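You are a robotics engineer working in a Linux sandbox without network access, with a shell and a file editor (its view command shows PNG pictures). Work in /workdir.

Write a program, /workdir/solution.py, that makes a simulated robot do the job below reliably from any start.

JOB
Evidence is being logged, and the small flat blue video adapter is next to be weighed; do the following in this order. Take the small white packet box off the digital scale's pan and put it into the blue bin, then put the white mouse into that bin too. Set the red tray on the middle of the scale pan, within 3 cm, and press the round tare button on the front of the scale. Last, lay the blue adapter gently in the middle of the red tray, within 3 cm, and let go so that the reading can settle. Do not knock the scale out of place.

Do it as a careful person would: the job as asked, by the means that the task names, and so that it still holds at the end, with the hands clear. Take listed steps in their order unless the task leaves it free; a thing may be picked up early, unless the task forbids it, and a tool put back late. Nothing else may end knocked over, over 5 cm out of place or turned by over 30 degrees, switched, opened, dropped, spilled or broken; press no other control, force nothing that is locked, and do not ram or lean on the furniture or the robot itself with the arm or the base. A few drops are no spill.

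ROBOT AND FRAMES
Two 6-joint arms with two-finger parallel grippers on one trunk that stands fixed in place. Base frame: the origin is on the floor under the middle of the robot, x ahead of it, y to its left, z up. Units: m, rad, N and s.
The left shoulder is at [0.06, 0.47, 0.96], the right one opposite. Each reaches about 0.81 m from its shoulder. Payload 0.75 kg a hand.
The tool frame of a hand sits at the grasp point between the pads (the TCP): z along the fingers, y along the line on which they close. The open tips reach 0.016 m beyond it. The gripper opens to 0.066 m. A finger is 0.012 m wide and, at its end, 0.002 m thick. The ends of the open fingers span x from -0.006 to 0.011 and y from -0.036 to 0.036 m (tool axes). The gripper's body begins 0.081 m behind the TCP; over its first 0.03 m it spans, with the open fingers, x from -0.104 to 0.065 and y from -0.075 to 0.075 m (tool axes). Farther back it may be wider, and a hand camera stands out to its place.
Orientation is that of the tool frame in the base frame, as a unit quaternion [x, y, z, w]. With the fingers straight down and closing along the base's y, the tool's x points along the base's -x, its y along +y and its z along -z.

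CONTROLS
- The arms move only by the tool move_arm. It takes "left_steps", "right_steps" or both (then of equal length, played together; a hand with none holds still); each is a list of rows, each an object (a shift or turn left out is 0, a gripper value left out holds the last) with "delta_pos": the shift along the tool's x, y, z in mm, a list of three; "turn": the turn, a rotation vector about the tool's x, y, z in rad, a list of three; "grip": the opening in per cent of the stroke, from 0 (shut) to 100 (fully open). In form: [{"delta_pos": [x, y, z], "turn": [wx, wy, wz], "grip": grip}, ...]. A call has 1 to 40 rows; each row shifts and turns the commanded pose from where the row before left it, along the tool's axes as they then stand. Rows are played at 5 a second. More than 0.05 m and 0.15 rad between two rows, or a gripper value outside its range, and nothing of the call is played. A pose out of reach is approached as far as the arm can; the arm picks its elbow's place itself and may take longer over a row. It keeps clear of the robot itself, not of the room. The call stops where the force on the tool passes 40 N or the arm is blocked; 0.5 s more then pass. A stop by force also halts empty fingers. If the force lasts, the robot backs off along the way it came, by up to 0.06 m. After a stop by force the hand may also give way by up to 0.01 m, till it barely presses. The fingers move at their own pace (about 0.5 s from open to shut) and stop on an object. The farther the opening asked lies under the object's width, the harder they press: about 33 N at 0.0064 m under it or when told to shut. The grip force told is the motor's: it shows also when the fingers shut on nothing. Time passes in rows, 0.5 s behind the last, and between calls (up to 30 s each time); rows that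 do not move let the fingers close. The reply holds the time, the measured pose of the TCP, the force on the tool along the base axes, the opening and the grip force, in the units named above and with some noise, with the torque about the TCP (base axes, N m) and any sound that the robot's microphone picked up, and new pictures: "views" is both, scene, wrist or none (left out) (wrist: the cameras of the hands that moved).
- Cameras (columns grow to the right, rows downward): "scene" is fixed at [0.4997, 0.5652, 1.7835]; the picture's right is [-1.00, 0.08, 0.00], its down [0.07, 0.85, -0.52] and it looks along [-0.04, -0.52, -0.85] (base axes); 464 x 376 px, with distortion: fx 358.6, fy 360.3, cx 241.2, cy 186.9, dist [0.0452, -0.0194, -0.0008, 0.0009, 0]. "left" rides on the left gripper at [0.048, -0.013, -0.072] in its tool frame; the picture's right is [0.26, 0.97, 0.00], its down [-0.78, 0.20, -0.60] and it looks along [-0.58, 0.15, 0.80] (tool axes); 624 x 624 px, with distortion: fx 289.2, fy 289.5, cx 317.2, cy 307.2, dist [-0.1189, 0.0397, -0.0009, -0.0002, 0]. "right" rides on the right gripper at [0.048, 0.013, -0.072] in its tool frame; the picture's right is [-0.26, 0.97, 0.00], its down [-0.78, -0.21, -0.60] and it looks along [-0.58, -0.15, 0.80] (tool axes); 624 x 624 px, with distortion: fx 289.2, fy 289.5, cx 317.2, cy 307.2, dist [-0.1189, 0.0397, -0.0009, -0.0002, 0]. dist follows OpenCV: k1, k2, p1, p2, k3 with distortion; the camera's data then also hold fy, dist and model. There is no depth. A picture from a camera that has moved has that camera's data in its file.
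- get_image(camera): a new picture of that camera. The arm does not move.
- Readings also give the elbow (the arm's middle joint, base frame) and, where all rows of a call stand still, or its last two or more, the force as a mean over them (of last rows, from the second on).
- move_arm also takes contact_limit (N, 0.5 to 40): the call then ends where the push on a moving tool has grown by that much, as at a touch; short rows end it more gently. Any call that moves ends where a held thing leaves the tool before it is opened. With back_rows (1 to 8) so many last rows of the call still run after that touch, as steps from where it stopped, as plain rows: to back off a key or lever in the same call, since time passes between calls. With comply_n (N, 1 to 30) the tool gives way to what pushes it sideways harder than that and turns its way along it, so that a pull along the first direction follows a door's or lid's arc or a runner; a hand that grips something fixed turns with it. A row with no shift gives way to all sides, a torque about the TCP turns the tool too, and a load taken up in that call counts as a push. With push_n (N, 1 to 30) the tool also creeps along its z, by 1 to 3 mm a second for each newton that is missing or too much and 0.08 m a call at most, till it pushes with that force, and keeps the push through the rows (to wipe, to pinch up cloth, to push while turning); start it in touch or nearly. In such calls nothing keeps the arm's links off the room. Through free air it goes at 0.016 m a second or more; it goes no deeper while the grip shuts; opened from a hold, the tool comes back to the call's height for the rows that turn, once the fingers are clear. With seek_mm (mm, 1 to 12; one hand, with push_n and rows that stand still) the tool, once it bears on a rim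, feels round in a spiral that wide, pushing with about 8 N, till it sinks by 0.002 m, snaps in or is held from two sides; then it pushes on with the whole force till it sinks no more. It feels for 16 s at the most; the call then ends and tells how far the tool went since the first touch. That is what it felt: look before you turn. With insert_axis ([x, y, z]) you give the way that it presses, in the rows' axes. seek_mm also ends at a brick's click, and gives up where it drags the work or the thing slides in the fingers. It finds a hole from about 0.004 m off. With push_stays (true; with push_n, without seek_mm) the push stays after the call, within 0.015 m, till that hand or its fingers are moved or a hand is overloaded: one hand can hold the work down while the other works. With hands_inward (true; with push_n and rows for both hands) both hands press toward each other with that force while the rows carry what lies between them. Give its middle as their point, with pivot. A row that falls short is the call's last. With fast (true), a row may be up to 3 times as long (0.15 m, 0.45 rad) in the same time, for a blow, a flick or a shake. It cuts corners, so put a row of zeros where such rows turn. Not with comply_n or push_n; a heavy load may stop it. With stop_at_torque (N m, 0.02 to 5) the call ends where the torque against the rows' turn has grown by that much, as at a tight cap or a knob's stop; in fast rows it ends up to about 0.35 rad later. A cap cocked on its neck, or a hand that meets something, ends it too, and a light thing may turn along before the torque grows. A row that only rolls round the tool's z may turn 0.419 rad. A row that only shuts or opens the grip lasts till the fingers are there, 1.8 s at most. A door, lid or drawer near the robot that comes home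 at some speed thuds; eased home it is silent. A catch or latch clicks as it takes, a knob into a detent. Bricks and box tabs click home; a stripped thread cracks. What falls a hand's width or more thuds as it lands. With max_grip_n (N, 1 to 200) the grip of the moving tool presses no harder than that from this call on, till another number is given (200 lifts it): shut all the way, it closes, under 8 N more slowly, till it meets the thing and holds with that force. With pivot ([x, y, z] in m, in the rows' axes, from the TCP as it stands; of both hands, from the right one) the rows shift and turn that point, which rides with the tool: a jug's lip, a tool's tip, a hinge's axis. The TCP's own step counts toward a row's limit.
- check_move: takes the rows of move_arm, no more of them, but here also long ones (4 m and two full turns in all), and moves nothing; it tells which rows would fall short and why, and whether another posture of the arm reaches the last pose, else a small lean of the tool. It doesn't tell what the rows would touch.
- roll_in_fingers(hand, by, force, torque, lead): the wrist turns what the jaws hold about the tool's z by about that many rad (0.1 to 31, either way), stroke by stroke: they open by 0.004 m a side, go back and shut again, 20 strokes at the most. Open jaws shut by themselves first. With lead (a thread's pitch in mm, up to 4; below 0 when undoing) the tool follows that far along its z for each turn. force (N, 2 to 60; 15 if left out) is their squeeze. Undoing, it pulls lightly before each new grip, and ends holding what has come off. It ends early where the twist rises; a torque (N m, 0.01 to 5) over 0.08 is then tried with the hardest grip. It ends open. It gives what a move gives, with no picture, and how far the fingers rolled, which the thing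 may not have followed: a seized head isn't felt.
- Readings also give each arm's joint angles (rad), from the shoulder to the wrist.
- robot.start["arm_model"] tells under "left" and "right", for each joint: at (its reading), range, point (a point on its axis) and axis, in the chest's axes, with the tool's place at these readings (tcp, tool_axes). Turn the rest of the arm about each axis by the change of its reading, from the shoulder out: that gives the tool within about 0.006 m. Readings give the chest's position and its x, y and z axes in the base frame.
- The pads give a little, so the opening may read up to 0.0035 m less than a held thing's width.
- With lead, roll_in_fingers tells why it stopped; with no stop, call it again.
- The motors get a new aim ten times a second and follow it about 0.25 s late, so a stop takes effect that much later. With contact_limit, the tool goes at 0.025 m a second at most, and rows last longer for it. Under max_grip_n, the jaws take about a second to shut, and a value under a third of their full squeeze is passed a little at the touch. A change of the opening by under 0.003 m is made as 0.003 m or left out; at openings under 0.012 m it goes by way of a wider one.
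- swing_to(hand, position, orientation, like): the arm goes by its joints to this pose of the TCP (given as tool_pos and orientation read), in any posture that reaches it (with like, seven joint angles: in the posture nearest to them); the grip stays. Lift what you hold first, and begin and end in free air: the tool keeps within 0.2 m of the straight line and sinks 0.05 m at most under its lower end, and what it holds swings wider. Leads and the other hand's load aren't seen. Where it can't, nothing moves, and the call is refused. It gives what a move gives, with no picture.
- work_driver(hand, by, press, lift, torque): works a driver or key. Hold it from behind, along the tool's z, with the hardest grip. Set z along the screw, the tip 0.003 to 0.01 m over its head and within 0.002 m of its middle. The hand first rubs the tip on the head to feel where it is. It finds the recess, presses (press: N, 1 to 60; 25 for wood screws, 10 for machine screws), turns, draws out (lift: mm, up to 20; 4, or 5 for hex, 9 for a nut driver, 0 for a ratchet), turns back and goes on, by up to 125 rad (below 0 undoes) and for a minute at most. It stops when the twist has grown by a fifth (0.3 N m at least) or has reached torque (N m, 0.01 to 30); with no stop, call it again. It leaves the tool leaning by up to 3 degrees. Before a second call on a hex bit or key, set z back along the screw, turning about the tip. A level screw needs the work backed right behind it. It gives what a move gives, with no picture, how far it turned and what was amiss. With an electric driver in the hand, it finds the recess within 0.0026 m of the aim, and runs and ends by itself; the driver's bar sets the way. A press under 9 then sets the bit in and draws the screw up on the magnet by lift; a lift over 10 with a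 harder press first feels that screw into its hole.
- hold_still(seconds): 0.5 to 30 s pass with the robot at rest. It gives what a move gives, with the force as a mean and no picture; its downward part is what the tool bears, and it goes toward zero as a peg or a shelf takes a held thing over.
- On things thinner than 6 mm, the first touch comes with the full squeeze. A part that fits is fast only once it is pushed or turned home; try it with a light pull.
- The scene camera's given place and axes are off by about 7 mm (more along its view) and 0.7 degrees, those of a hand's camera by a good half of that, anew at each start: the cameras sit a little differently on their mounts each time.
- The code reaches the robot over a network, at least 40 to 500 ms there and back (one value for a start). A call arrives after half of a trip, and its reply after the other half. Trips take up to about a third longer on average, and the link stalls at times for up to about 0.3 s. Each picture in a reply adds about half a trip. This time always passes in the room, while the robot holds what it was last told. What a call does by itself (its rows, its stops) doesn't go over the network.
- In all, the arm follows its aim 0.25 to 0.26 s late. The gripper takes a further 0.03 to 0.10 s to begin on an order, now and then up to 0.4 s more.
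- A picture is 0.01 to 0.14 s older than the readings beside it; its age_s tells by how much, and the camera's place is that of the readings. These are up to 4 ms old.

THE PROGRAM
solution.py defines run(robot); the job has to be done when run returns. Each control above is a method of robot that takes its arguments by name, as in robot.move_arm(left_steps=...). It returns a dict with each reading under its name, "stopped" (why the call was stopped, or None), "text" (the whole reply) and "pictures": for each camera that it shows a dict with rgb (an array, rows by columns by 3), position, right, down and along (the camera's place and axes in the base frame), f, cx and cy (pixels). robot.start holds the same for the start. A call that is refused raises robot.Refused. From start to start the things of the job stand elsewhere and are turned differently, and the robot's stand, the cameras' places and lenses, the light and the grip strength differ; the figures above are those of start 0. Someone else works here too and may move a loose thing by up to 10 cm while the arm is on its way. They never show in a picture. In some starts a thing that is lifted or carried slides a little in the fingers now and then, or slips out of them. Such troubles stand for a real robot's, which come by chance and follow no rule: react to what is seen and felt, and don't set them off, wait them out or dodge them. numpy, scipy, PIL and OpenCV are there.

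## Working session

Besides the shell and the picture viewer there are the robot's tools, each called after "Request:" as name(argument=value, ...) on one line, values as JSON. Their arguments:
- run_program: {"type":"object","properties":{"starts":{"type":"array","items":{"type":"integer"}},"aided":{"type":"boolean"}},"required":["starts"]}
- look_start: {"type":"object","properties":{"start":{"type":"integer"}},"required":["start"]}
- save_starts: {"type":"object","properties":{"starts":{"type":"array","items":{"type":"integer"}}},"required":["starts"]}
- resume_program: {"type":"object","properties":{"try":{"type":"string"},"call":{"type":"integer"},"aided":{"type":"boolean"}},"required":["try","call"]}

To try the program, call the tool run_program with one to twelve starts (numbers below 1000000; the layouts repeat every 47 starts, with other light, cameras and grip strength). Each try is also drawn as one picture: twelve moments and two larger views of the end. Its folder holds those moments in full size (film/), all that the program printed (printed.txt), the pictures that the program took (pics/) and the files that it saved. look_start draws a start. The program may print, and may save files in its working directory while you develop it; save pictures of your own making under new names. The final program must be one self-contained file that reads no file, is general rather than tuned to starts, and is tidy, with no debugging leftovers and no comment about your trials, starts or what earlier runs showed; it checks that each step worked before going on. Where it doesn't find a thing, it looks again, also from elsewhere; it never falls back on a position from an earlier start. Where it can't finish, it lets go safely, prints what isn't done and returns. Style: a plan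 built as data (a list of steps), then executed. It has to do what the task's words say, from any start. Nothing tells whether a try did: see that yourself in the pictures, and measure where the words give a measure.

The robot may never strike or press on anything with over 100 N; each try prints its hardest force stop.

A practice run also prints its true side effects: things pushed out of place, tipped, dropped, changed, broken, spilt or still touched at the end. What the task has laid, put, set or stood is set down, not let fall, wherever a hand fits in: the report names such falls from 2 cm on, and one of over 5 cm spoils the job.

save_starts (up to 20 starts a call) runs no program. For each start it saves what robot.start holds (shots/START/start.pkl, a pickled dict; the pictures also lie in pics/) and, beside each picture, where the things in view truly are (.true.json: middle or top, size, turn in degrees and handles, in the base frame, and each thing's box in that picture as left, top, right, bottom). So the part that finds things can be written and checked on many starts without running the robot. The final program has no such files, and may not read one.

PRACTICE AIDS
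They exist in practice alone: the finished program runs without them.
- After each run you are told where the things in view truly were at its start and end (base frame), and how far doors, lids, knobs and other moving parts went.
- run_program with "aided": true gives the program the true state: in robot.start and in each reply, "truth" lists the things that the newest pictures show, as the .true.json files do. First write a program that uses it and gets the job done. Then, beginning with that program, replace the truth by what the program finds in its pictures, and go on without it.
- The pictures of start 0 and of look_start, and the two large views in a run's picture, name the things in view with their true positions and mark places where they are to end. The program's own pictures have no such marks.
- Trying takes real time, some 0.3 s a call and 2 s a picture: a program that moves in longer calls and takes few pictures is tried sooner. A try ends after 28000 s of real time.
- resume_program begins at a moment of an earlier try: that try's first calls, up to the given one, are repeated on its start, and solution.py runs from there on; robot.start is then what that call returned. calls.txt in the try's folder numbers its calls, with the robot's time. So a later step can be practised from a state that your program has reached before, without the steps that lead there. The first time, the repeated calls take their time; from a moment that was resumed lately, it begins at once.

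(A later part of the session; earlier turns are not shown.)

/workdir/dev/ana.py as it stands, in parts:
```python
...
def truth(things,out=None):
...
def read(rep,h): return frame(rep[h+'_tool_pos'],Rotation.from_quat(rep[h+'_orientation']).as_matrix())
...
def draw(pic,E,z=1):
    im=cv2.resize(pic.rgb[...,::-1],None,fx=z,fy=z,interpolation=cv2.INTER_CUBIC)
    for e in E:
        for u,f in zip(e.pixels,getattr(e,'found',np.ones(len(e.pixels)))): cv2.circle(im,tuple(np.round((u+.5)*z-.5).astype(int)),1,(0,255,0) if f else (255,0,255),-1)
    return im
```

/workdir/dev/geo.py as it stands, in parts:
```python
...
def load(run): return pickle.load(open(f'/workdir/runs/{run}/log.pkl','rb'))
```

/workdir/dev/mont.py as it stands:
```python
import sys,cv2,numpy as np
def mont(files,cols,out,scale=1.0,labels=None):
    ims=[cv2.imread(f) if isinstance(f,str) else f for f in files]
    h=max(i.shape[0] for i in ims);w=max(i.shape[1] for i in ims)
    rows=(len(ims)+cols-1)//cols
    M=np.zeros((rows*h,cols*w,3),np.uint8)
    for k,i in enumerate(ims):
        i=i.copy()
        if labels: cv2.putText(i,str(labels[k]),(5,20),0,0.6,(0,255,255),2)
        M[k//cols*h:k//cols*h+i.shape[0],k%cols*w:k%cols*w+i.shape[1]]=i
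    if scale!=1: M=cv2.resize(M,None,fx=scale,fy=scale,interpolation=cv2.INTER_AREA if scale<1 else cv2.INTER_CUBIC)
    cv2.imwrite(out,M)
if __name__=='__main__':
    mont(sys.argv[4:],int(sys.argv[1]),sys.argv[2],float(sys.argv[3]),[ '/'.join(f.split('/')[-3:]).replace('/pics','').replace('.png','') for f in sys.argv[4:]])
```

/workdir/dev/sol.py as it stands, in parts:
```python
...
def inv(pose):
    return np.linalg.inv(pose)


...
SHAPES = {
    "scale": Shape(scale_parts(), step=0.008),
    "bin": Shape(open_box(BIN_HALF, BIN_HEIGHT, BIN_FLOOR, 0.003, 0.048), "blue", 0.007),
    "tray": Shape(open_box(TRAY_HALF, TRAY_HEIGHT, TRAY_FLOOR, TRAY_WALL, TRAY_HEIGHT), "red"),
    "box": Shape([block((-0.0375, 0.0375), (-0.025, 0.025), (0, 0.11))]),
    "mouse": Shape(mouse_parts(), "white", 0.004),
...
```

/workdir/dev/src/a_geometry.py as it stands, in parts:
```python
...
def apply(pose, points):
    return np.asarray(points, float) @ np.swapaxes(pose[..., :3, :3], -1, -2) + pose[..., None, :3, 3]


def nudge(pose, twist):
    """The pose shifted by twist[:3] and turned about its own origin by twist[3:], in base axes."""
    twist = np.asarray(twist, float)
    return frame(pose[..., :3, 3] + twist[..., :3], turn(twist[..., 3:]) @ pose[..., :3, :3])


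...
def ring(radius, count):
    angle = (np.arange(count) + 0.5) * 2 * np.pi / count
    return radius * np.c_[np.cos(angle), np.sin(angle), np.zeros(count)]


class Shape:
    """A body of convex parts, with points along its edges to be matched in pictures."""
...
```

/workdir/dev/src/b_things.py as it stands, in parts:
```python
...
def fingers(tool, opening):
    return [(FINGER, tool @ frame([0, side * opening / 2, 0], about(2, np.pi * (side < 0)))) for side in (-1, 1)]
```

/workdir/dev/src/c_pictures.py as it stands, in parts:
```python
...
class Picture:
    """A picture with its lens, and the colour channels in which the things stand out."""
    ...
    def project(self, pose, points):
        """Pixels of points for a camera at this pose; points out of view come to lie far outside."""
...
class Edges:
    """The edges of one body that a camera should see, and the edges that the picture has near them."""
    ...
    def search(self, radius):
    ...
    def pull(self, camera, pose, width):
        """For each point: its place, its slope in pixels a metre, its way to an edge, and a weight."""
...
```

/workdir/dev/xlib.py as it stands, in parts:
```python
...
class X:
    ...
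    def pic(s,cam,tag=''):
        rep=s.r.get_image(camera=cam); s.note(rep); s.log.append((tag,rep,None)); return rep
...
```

```bash
cd /workdir/dev; cat > t5.py <<'E'
from ana import *
from mont import mont
D={**pickle.load(open('cams_005_start8.pkl','rb')),**pickle.load(open('cams_005_start5.pkl','rb'))}
ims=[]
for run in['005_start5','005_start8','005_start13']:
    L=pickle.load(open(f'../runs/{run}/log.pkl','rb'));T={}
    for l in L: truth(l[1].get('truth',[]),T)
    for i in(31,32,33,35):
        d=D[run,i,'right'];pic=Picture(L[i][1]['pictures']['right'])
        e=Edges(pic,d['cam'],SHAPES['mouse'],T['mouse'],[],False)
        c=pic.project(d['cam'],apply(T['mouse'],[[0,0,0.015]]))[0]
        im=draw(pic,[e],2);im=np.pad(im,((300,300),(300,300),(0,0)));x,y=(c*2+300).astype(int)
        ims.append(im[y-225:y+225,x-225:x+225])
mont(ims,4,'m1.png')
E
python3 t5.py
```

```text
(no output)
```

View /workdir/dev/m1.png

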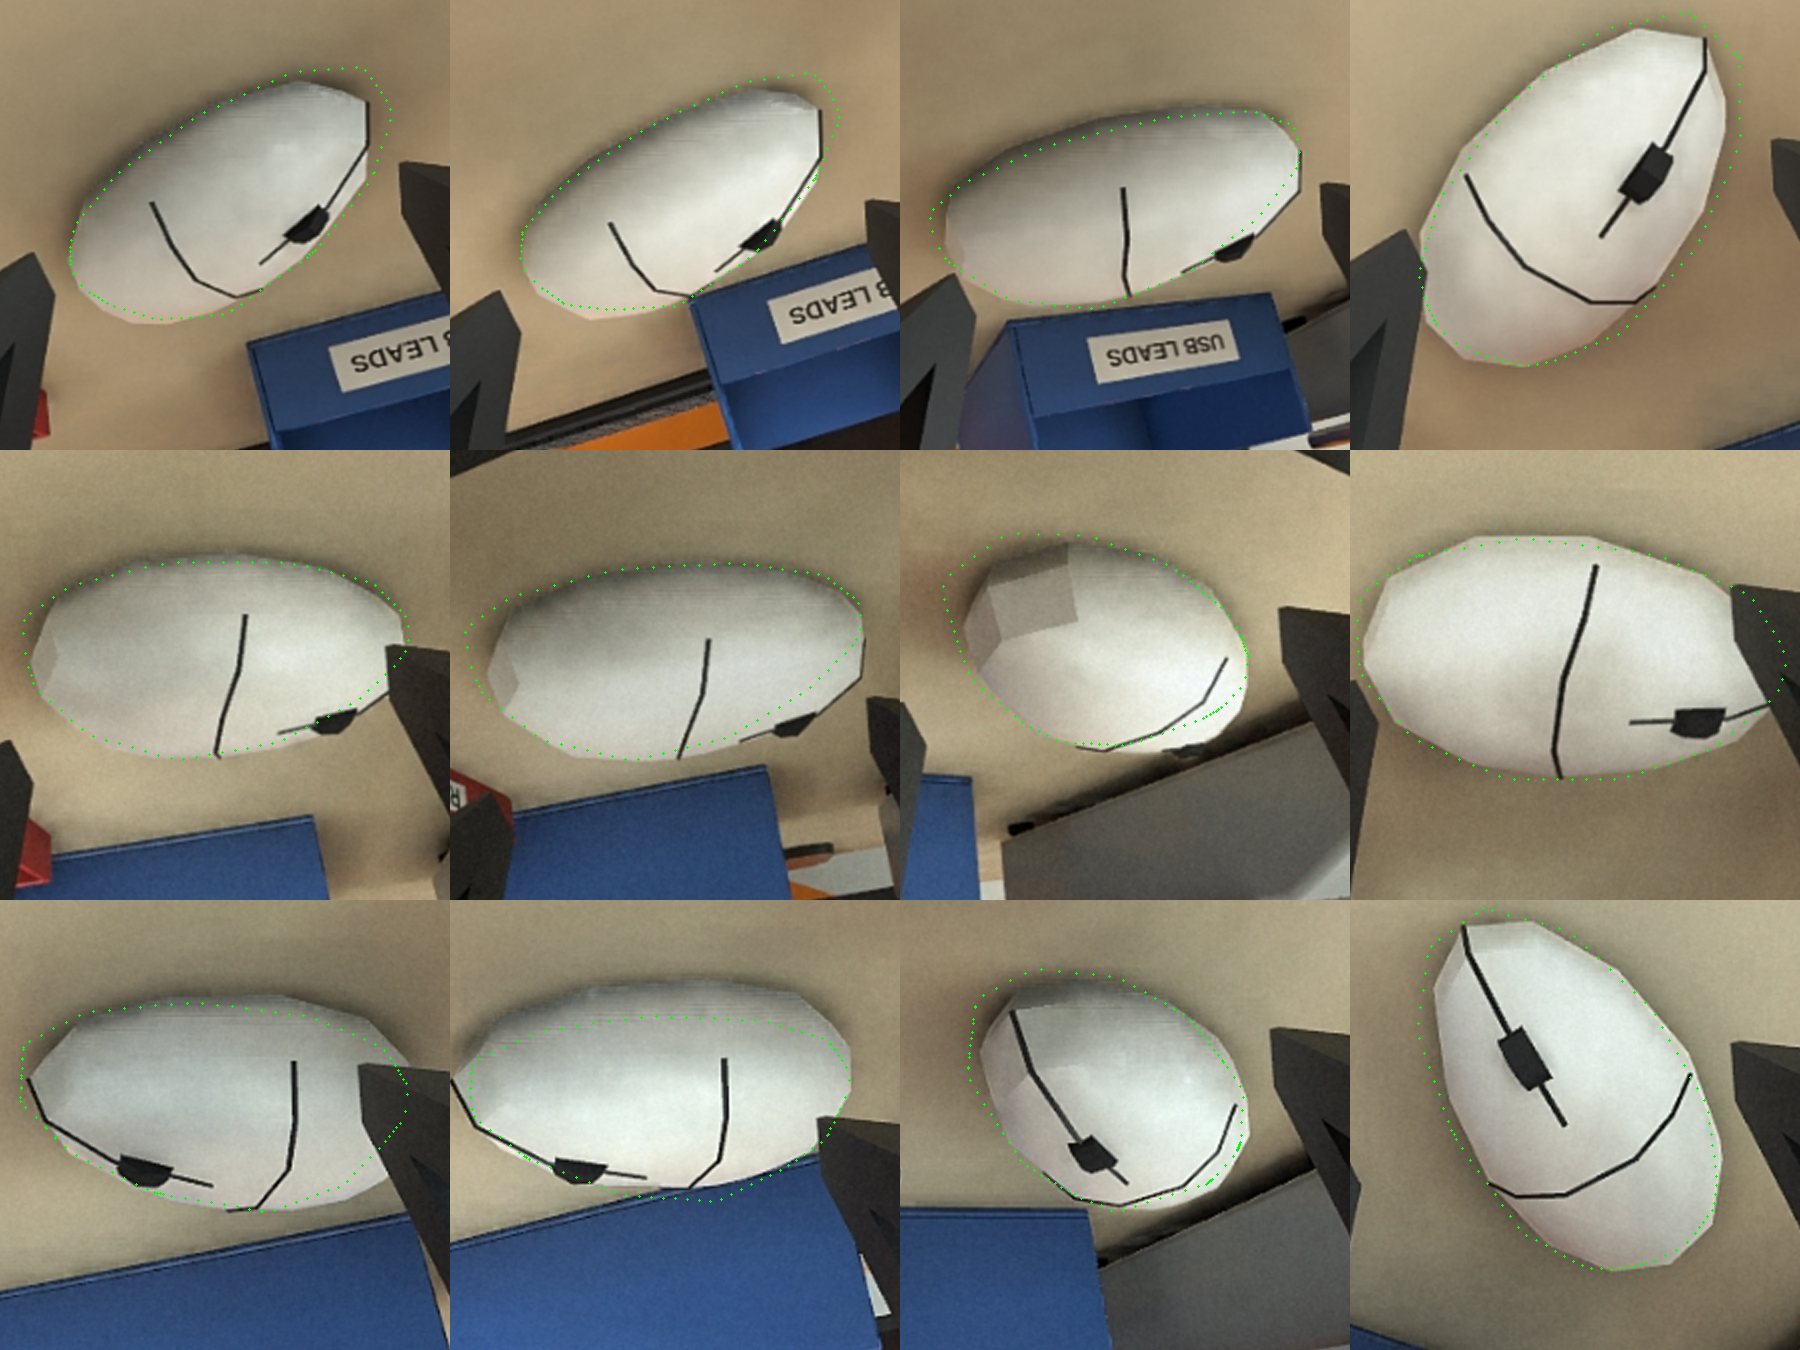

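```bash
cd /workdir/dev; cat > t6.py <<'E'
from ana import *
from mont import mont
from scipy.optimize import least_squares
D={**pickle.load(open('cams_005_start8.pkl','rb')),**pickle.load(open('cams_005_start5.pkl','rb'))}
V=[]
for run in['005_start5','005_start8','005_start13','004_start0']:
    L=pickle.load(open(f'../runs/{run}/log.pkl','rb'));T={}
    for l in L: truth(l[1].get('truth',[]),T)
    for (r,i,h),d in D.items():
        if r==run and h=='right' and d['score']>0.75:
            pic=Picture(L[i][1]['pictures']['right']);M=d['cam']@inv(d['nom'])
            bl=[(s,M@p) for s,p in fingers(d['tool'],0.066)]+[(SHAPES[n],T[n]) for n in T if n!='mouse']
            e=Edges(pic,d['cam'],SHAPES['mouse'],T['mouse'],bl,False)
            if len(e.local)>0.85*e.outline_count and np.linalg.norm(d['cam'][:3,3]-T['mouse'][:3,3])<0.3: V.append((pic,d['cam'],T['mouse'],bl))
print(len(V))
def ell(p):
    rx,ry,rz_,cz,cy,tap=p
    P=[(rx*np.sin(a)*u*(1+tap*np.cos(a)),cy+ry*np.cos(a),max(0,cz+rz_*np.sin(a)*v)) for a in np.linspace(0,np.pi,13) for u,v,_ in ring(1,18)]
    return np.unique(np.round(P,6),axis=0)
p=np.array([0.031,0.054,0.02,0.015,0,0])
for it in range(6):
    S=Shape([ell(p)],'white',0.004);Q=[];N=[];Wt=[];G=[];ims=[]
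    for pic,cam,T,bl in V:
        e=Edges(pic,cam,S,T,bl,False);e.search(10);c=cam
        Tm=T
        for wd in(4,3,2,1.5,1.5):
            P,g,way,w=e.pull(c,Tm,wd);H=g.T@(g*w[:,None])+np.eye(3)/0.001**2*5;Tm=nudge(Tm,np.r_[np.linalg.solve(H,g.T@(w*way)-5*(Tm-T)[:3,3]/0.001**2),0,0,0])
        P,g,way,w=e.pull(c,Tm,2.5)
        gl=g@T[:3,:3];k=np.linalg.norm(gl,axis=1);n=gl/k[:,None]
        Q.append((e.local*n).sum(1)+way/k+n@(T[:3,:3].T@(Tm-T)[:3,3]));N.append(n);Wt.append(w)
        if len(ims)<8 and np.linalg.norm(cam[:3,3]-T[:3,3])<0.2:
            e=Edges(pic,cam,S,Tm,bl,False);cc=pic.project(cam,apply(T,[[0,0,0.015]]))[0]
            im=np.pad(draw(pic,[e],2),((300,300),(300,300),(0,0)));x,y=(cc*2+300).astype(int);ims.append(im[y-200:y+200,x-200:x+200])
    Q,N,Wt=np.concatenate(Q),np.vstack(N),np.concatenate(Wt)
    r=least_squares(lambda p:np.sqrt(Wt)*((N@np.array([(p[0]*np.sin(a)*u*(1+p[5]*np.cos(a)),p[4]+p[1]*np.cos(a),max(0,p[3]+p[2]*np.sin(a)*v)) for a in np.linspace(0,np.pi,13) for u,v,_ in ring(1,18)]).T).max(1)-Q)*1000,p,loss='cauchy',x_scale=[.001]*5+[.03])
    p=r.x;print(p*1000,np.median(np.abs(r.fun)))
mont(ims,4,'m1.png')
E
python3 t6.py
cat > t7.py <<'E'
from ana import *
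from mont import mont
ims=[]
for run in['005_start5','005_start8']:
    L=pickle.load(open(f'../runs/{run}/log.pkl','rb'))
    for i,(tag,rep,_) in enumerate(L):
        if tag=='finger' and abs(rep['right_gripper_width']-0.0495)>0.005 and abs(rep['right_gripper_width']-0.0165)>0.005:
            pic=Picture(rep['pictures']['right']);F=fingers(read(rep,'right'),rep['right_gripper_width'])
            E=[Edges(pic,pic.pose,s,p,[],False) for s,p in F]
            pic.rgb=(255*(pic.rgb/255.)**0.6).astype(np.uint8)
            ims.append(draw(pic,E)[160:])
mont(ims,3,'m2.png')
E
python3 t7.py
```

```text
27
[ 30.435  52.517  25.451   9.448  -0.642 -79.734] 0.8778664809929937
[ 30.721  52.576  27.781   8.06   -0.779 -74.738] 0.7984380168556706
[ 30.796  52.672  28.593   7.613  -0.771 -73.866] 0.7870991507512244
[ 30.779  52.719  28.931   7.481  -0.732 -73.947] 0.795361691839086
[ 30.774  52.735  29.102   7.441  -0.718 -73.599] 0.7802625910529685
[ 30.703  52.811  29.653   7.035  -0.672 -76.807] 0.7821956514701196
```

View /workdir/dev/m2.png

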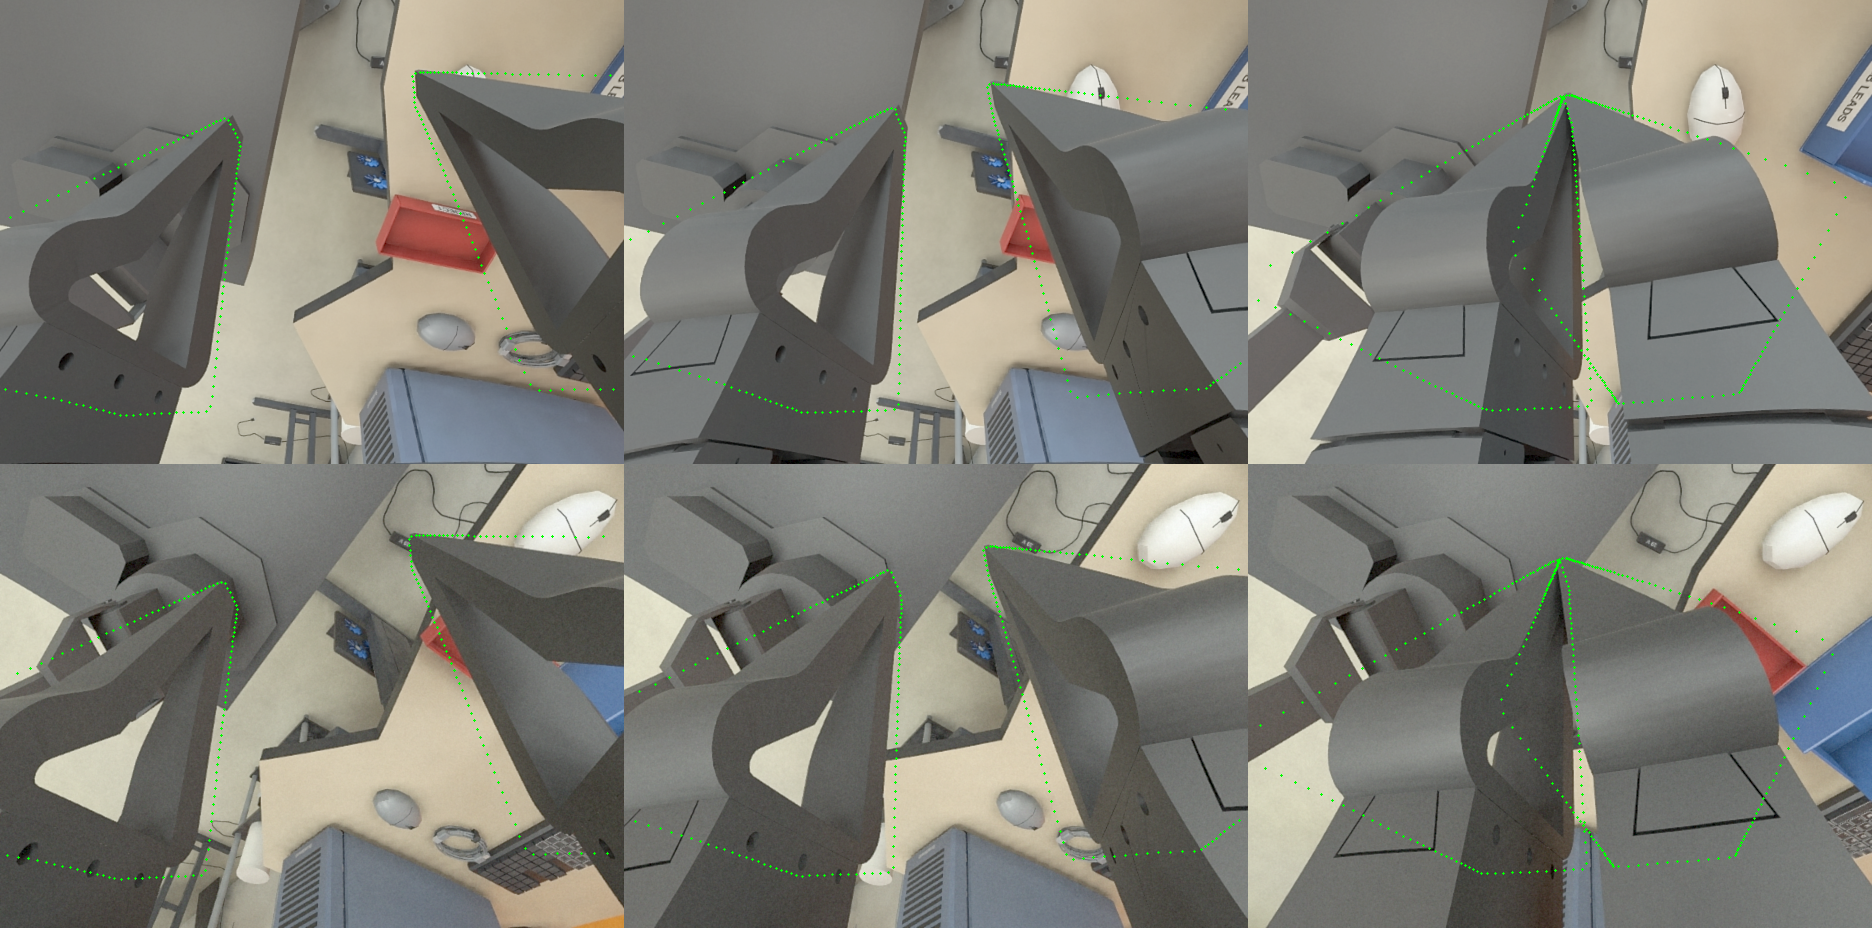

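```bash
cd /workdir; ls; ls dev dev/src; cat dev/build.sh; cat dev/src/*.py
```

```text
dev
pics
runs
shots
solution.py
start0
dev:
ana.py
build.sh
cams.py
cams_005_start5.pkl
cams_005_start8.pkl
e1.py
e2.py
fit0.py
g.pkl
geo.py
grip.py
jerr.py
kin.py
m1.png
m2.png
mont.py
sol.py
src
t1.py
t2.py
t3.py
t4.py
t5.py
t6.py
t7.py
table.py
xlib.py

dev/src:
a_geometry.py
b_things.py
c_pictures.py
#!/bin/bash
cd /workdir/dev; cat src/*.py > sol.py
import itertools
from dataclasses import dataclass

import cv2
import numpy as np
from scipy.spatial import ConvexHull
from scipy.spatial.transform import Rotation

UP = np.array([0.0, 0.0, 1.0])


# ---------------------------------------------------------------- geometry

def turn(vector):
    """Rotation matrices for rotation vectors of any leading shape."""
    vector = np.asarray(vector, float)
    return Rotation.from_rotvec(vector.reshape(-1, 3)).as_matrix().reshape(vector.shape[:-1] + (3, 3))


def about(axis, angle):
    return turn(np.asarray(angle, float)[..., None] * np.eye(3)[axis])


def rotvec(matrix):
    return Rotation.from_matrix(matrix).as_rotvec()


def frame(position=(0, 0, 0), rotation=np.eye(3)):
    """Homogeneous poses; positions and rotations broadcast against each other."""
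    position = np.asarray(position, float)
    pose = np.zeros(np.broadcast_shapes(position.shape[:-1], rotation.shape[:-2]) + (4, 4))
    pose[..., :3, :3], pose[..., :3, 3], pose[..., 3, 3] = rotation, position, 1
    return pose


def inv(pose):
    return np.linalg.inv(pose)


def apply(pose, points):
    return np.asarray(points, float) @ np.swapaxes(pose[..., :3, :3], -1, -2) + pose[..., None, :3, 3]


def nudge(pose, twist):
    """The pose shifted by twist[:3] and turned about its own origin by twist[3:], in base axes."""
    twist = np.asarray(twist, float)
    return frame(pose[..., :3, 3] + twist[..., :3], turn(twist[..., 3:]) @ pose[..., :3, :3])


def gap(pose, goal):
    """The twist that nudges a pose onto the goal."""
    return np.r_[goal[:3, 3] - pose[:3, 3], rotvec(goal[:3, :3] @ pose[:3, :3].T)]


def unit(vectors):
    return vectors / (np.linalg.norm(vectors, axis=-1, keepdims=True) + 1e-12)


def block(x, y, z):
    return np.array(list(itertools.product(x, y, z)), float)


def ring(radius, count):
    angle = (np.arange(count) + 0.5) * 2 * np.pi / count
    return radius * np.c_[np.cos(angle), np.sin(angle), np.zeros(count)]


class Shape:
    """A body of convex parts, with points along its edges to be matched in pictures."""

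    def __init__(self, parts, colour=None, step=0.005):
        self.colour = colour
        self.corners = np.vstack(parts)
        self.low, self.high = self.corners.min(0), self.corners.max(0)
        self.middle = (self.low + self.high) / 2
        self.planes, points, tangents, creases = [], [], [], []
        for part in parts:
            hull = ConvexHull(part)
            self.planes.append(np.unique(hull.equations.round(7), axis=0))
            for face, neighbours in enumerate(hull.neighbors):
                for corner, other in enumerate(neighbours):
                    flatness = hull.equations[face, :3] @ hull.equations[other, :3]
                    if other < face or flatness > 0.9999:
                        continue
                    start, end = part[np.delete(hull.simplices[face], corner)]
                    count = max(1, round(np.linalg.norm(end - start) / step))
                    points += list(start + np.outer((np.arange(count) + 0.5) / count, end - start))
                    tangents += [unit(end - start)] * count
                    creases += [flatness < 0.6] * count
        self.points, self.tangents, self.creases = np.array(points), np.array(tangents), np.array(creases)

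    def hit(self, pose, eye, targets, shrink=0.0, reach=1.0):
        """Which sight lines from the eye to the targets pass through the body."""
        local = inv(pose)
        origin = apply(local, [eye])[0]
        lines = apply(local, targets) - origin
        hits = np.zeros(len(lines), bool)
        for planes in self.planes:
            slope = lines @ planes[:, :3].T + 1e-12
            crossing = -(planes[:, :3] @ origin + planes[:, 3] + shrink) / slope
            hits |= np.where(slope < 0, crossing, 0).max(1) < np.where(slope > 0, crossing, reach).min(1)
        return hits

    def distance(self, pose, points):
        """Distance of points from the body; it is too low beside corners, and negative inside."""
        flat = apply(inv(pose), points.reshape(-1, 3)).T.astype(np.float32)
        apart = [(planes[:, :3] @ flat + planes[:, 3:]).max(0) for planes in map(np.float32, self.planes)]
        return np.min(apart, axis=0).reshape(points.shape[:-1])

    def edges(self, pose, eye):
        """Edge points seen from the eye, the direction across each edge, and which lie on the outline.

        On the outline the direction across points away from the body.
        """
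        points = apply(pose, self.points)
        across = unit(np.cross(points - eye, self.tangents @ pose[:3, :3].T))
        left, right = (self.hit(pose, eye, points + side * 2e-5 * across, reach=9.0) for side in (-1, 1))
        outline = left != right
        across[right & outline] *= -1
        keep = (outline | self.creases) & ~self.hit(pose, eye, points, shrink=0.0003)
        return points[keep], across[keep], outline[keep]


# ---------------------------------------------------------------- the things of the job

DESK_TOP = 0.84
PAN_TOP = 0.105
PAN_HALF = np.array([0.113, 0.159])
BIN_HALF, BIN_HEIGHT, BIN_FLOOR = np.array([0.085, 0.105]), 0.09, 0.007
TRAY_HALF, TRAY_HEIGHT, TRAY_FLOOR, TRAY_WALL = np.array([0.08, 0.04]), 0.025, 0.006, 0.004
BUTTON = frame([-0.164, -0.06, 0.066], about(1, -np.arcsin(0.51)))
DISPLAY = frame([0.13, 0.0, 0.372])


def open_box(half, height, floor, wall, front_height):
    (a, b), c = half, half - wall
    return [block((-a, -c[0]), (-b, b), (0, height)), block((c[0], a), (-b, b), (0, height)),
            block((-c[0], c[0]), (c[1], b), (0, height)), block((-c[0], c[0]), (-b, -c[1]), (0, front_height)),
            block((-c[0], c[0]), (-c[1], c[1]), (0, floor))]


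def scale_parts():
    profile = [(-0.201, 0.011), (-0.201, 0.04), (-0.118, 0.088), (0.13, 0.088), (0.13, 0.011)]
    return [np.array([(x, y, z) for x, z in profile for y in (-0.1475, 0.1475)]),
            block((-PAN_HALF[0], PAN_HALF[0]), (-PAN_HALF[1], PAN_HALF[1]), (PAN_TOP - 0.006, PAN_TOP - 0.001)),
            np.vstack([ring(0.0125, 12) + (0.144, 0, z) for z in (0.05, 0.322)]),
            block((0.13, 0.158), (-0.0895, 0.0895), (0.3215, 0.422)),
            apply(BUTTON, np.vstack([ring(0.01, 12) + z * UP for z in (-0.003, 0.001)]))]


def mouse_parts():
    sections = [(-0.054, 0.012, 0.012), (-0.04, 0.024, 0.026), (-0.015, 0.031, 0.035), (0.015, 0.03, 0.031),
                (0.04, 0.022, 0.02), (0.054, 0.008, 0.01)]
    profile = [(0.9, 0.0), (1.0, 0.3), (0.85, 0.7), (0.45, 0.95)]
    return [np.array([(side * width * u, y, height * v) for y, width, height in sections
                      for u, v in profile for side in (-1, 1)])]


SHAPES = {
    "scale": Shape(scale_parts(), step=0.008),
    "bin": Shape(open_box(BIN_HALF, BIN_HEIGHT, BIN_FLOOR, 0.003, 0.048), "blue", 0.007),
    "tray": Shape(open_box(TRAY_HALF, TRAY_HEIGHT, TRAY_FLOOR, TRAY_WALL, TRAY_HEIGHT), "red"),
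    "box": Shape([block((-0.0375, 0.0375), (-0.025, 0.025), (0, 0.11))]),
    "mouse": Shape(mouse_parts(), "white", 0.004),
    "adapter": Shape([block((-0.0197, 0.0197), (-0.02, 0.02), (0, 0.016))], "blue", 0.003),
}

FINGER = Shape([np.array([(x * half, y, z) for half, inner, outer, z in
                          ((0.006, 0.0, 0.002, 0.016), (0.031, 0.003, 0.028, -0.06))
                          for x in (-1, 1) for y in (inner, outer)])], "dark", 0.002)


def fingers(tool, opening):
    return [(FINGER, tool @ frame([0, side * opening / 2, 0], about(2, np.pi * (side < 0)))) for side in (-1, 1)]


# ---------------------------------------------------------------- pictures

class Picture:
    """A picture with its lens, and the colour channels in which the things stand out."""

    def __init__(self, data):
        self.rgb = data["rgb"]
        self.size = np.array(self.rgb.shape[1::-1])
        self.focal = np.array([data["f"], data.get("fy", data["f"])])
        self.centre = np.array([data["cx"], data["cy"]])
        self.lens = np.array(data.get("dist", np.zeros(5)))
        axes = Rotation.from_matrix(np.column_stack([data["right"], data["down"], data["along"]]))
        self.pose = frame(data["position"], axes.as_matrix())
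        image = cv2.GaussianBlur(self.rgb.astype(np.float32), (0, 0), 0.9)
        red, green, blue = cv2.split(image)
        total = red + green + blue + 30
        self.channels = {
            None: np.sqrt(image / 255),
            "red": np.clip(np.minimum(red + blue - 2 * green, red - blue) / total / 0.3, 0, 1.3),
            "blue": np.clip(np.minimum(blue - red, 1.6 * (blue - green)) / total / 0.25, 0, 1.3),
            "white": 1.5 * np.log(blue + 20),
            "dark": -np.log(image.max(2) + 20),
        }

    def project(self, pose, points):
        """Pixels of points for a camera at this pose; points out of view come to lie far outside."""
        local = apply(inv(pose), points)
        depth = np.maximum(local[..., 2], 1e-6)
        x, y = np.clip(local[..., 0] / depth, -3, 3), np.clip(local[..., 1] / depth, -3, 3)
        k1, k2, p1, p2 = self.lens[:4]
        square = x * x + y * y
        radial = 1 + np.minimum(square, 3) * (k1 + k2 * np.minimum(square, 3))
        bent = np.stack([x * radial + 2 * p1 * x * y + p2 * (square + 2 * x * x),
                         y * radial + 2 * p2 * x * y + p1 * (square + 2 * y * y)], -1)
        return bent * self.focal + self.centre

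    def inside(self, pixels, margin=4):
        return ((pixels > margin) & (pixels < self.size - 1 - margin)).all(-1)

    def sample(self, image, pixels):
        pixels = np.atleast_3d(pixels).astype(np.float32)
        return cv2.remap(image, pixels, None, cv2.INTER_LINEAR, borderMode=cv2.BORDER_REPLICATE)

    def edge_maps(self, colour, blur):
        """For 16 directions, how near each pixel lies to an edge that faces that way."""
        shrink = min(1.0, 1.5 / blur)
        image = cv2.resize(self.channels[colour], None, fx=shrink, fy=shrink, interpolation=cv2.INTER_AREA)
        dx, dy = (np.atleast_3d(cv2.Sobel(image, -1, *order)) / 8 for order in ((1, 0), (0, 1)))
        maps = []
        for cos, sin in ring(1, 16)[:, :2]:
            across, along = dx * cos + dy * sin, np.linalg.norm(dy * cos - dx * sin, axis=2)
            fall = -across[..., 0] if colour else np.linalg.norm(across, axis=2)
            fall = np.maximum(fall - 1.5 * along, 0).astype(np.float32)
            strength = cv2.dilate(fall / (fall + (0.05 if colour else 0.012)), np.ones((3, 3)))
            maps.append(np.pad(cv2.GaussianBlur(strength, (0, 0), 1.0), 1))
        return np.array(maps), shrink

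    def match(self, edge_maps, pixels, normals):
        """How well edges with these normals are borne out at these pixels."""
        maps, shrink = edge_maps
        direction = (np.arctan2(normals[..., 1], normals[..., 0]) * 8 / np.pi % 16).astype(int) % 16
        index = np.clip((pixels + 0.5) * shrink + 1, 0, np.array(maps.shape[:0:-1]) - 1).astype(int)
        return maps[direction, index[..., 1], index[..., 0]]


class Edges:
    """The edges of one body that a camera should see, and the edges that the picture has near them."""

    def __init__(self, picture, camera, shape, pose, others, fine=True):
        self.picture, self.shape = picture, shape
        eye = camera[:3, 3]
        points, across, outline = shape.edges(pose, eye)
        self.outline_count = max(1, outline.sum())
        keep = picture.inside(picture.project(camera, points)) & (outline | fine | (shape.colour is None))
        for other, place in others:
            keep &= ~other.hit(place, eye, points, shrink=-0.003 if other is FINGER else 0.0005)
        self.local = apply(inv(pose), points[keep])
        self.outline = outline[keep]
        self.pixels = picture.project(camera, points[keep])
        sight = unit(points[keep] - eye)
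        along = picture.project(camera, points[keep] + 1e-4 * np.cross(sight, across[keep])) - self.pixels
        outward = picture.project(camera, points[keep] + 1e-4 * across[keep]) - self.pixels
        self.normals = unit(along[:, ::-1] * (1, -1))
        self.normals *= np.sign((self.normals * outward).sum(1))[:, None]

    def search(self, radius):
        self.offsets = np.arange(-radius, radius + 0.1, 0.5)
        steps = np.arange(-radius - 1, radius + 1.1, 0.5)
        lines = self.pixels[:, None] + steps[:, None] * self.normals[:, None]
        profile = self.picture.sample(self.picture.channels[None], lines)
        change = np.linalg.norm(profile[:, 2:] - profile[:, :-2], axis=2) / 0.02
        if self.shape.colour:
            profile = self.picture.sample(self.picture.channels[self.shape.colour], lines)
            change = np.where(self.outline[:, None], (profile[:, :-2] - profile[:, 2:]) / 0.06, 0.7 * change)
        middle = np.maximum(change[:, 1:-1], 0)
        peak = (middle >= change[:, 2:]) & (middle > change[:, :-2])
        self.strength = peak * middle ** 2 / (middle ** 2 + 1)

    def pull(self, camera, pose, width):
        """For each point: its place, its slope in pixels a metre, its way to an edge, and a weight."""
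        points = apply(pose, self.local)
        now, *moved = (((self.picture.project(camera, points + step) - self.pixels) * self.normals).sum(1)
                       for step in np.vstack([np.zeros(3), 1e-5 * np.eye(3)]))
        apart = self.offsets - now[:, None]
        weights = self.strength * np.exp(-0.5 * (apart / width) ** 2)
        total = weights.sum(1)
        self.found = total > 0.2
        way = (weights * apart).sum(1) / (total + 1e-9)
        return points, (np.array(moved) - now).T / 1e-5, way, total / (total + 0.15)
```

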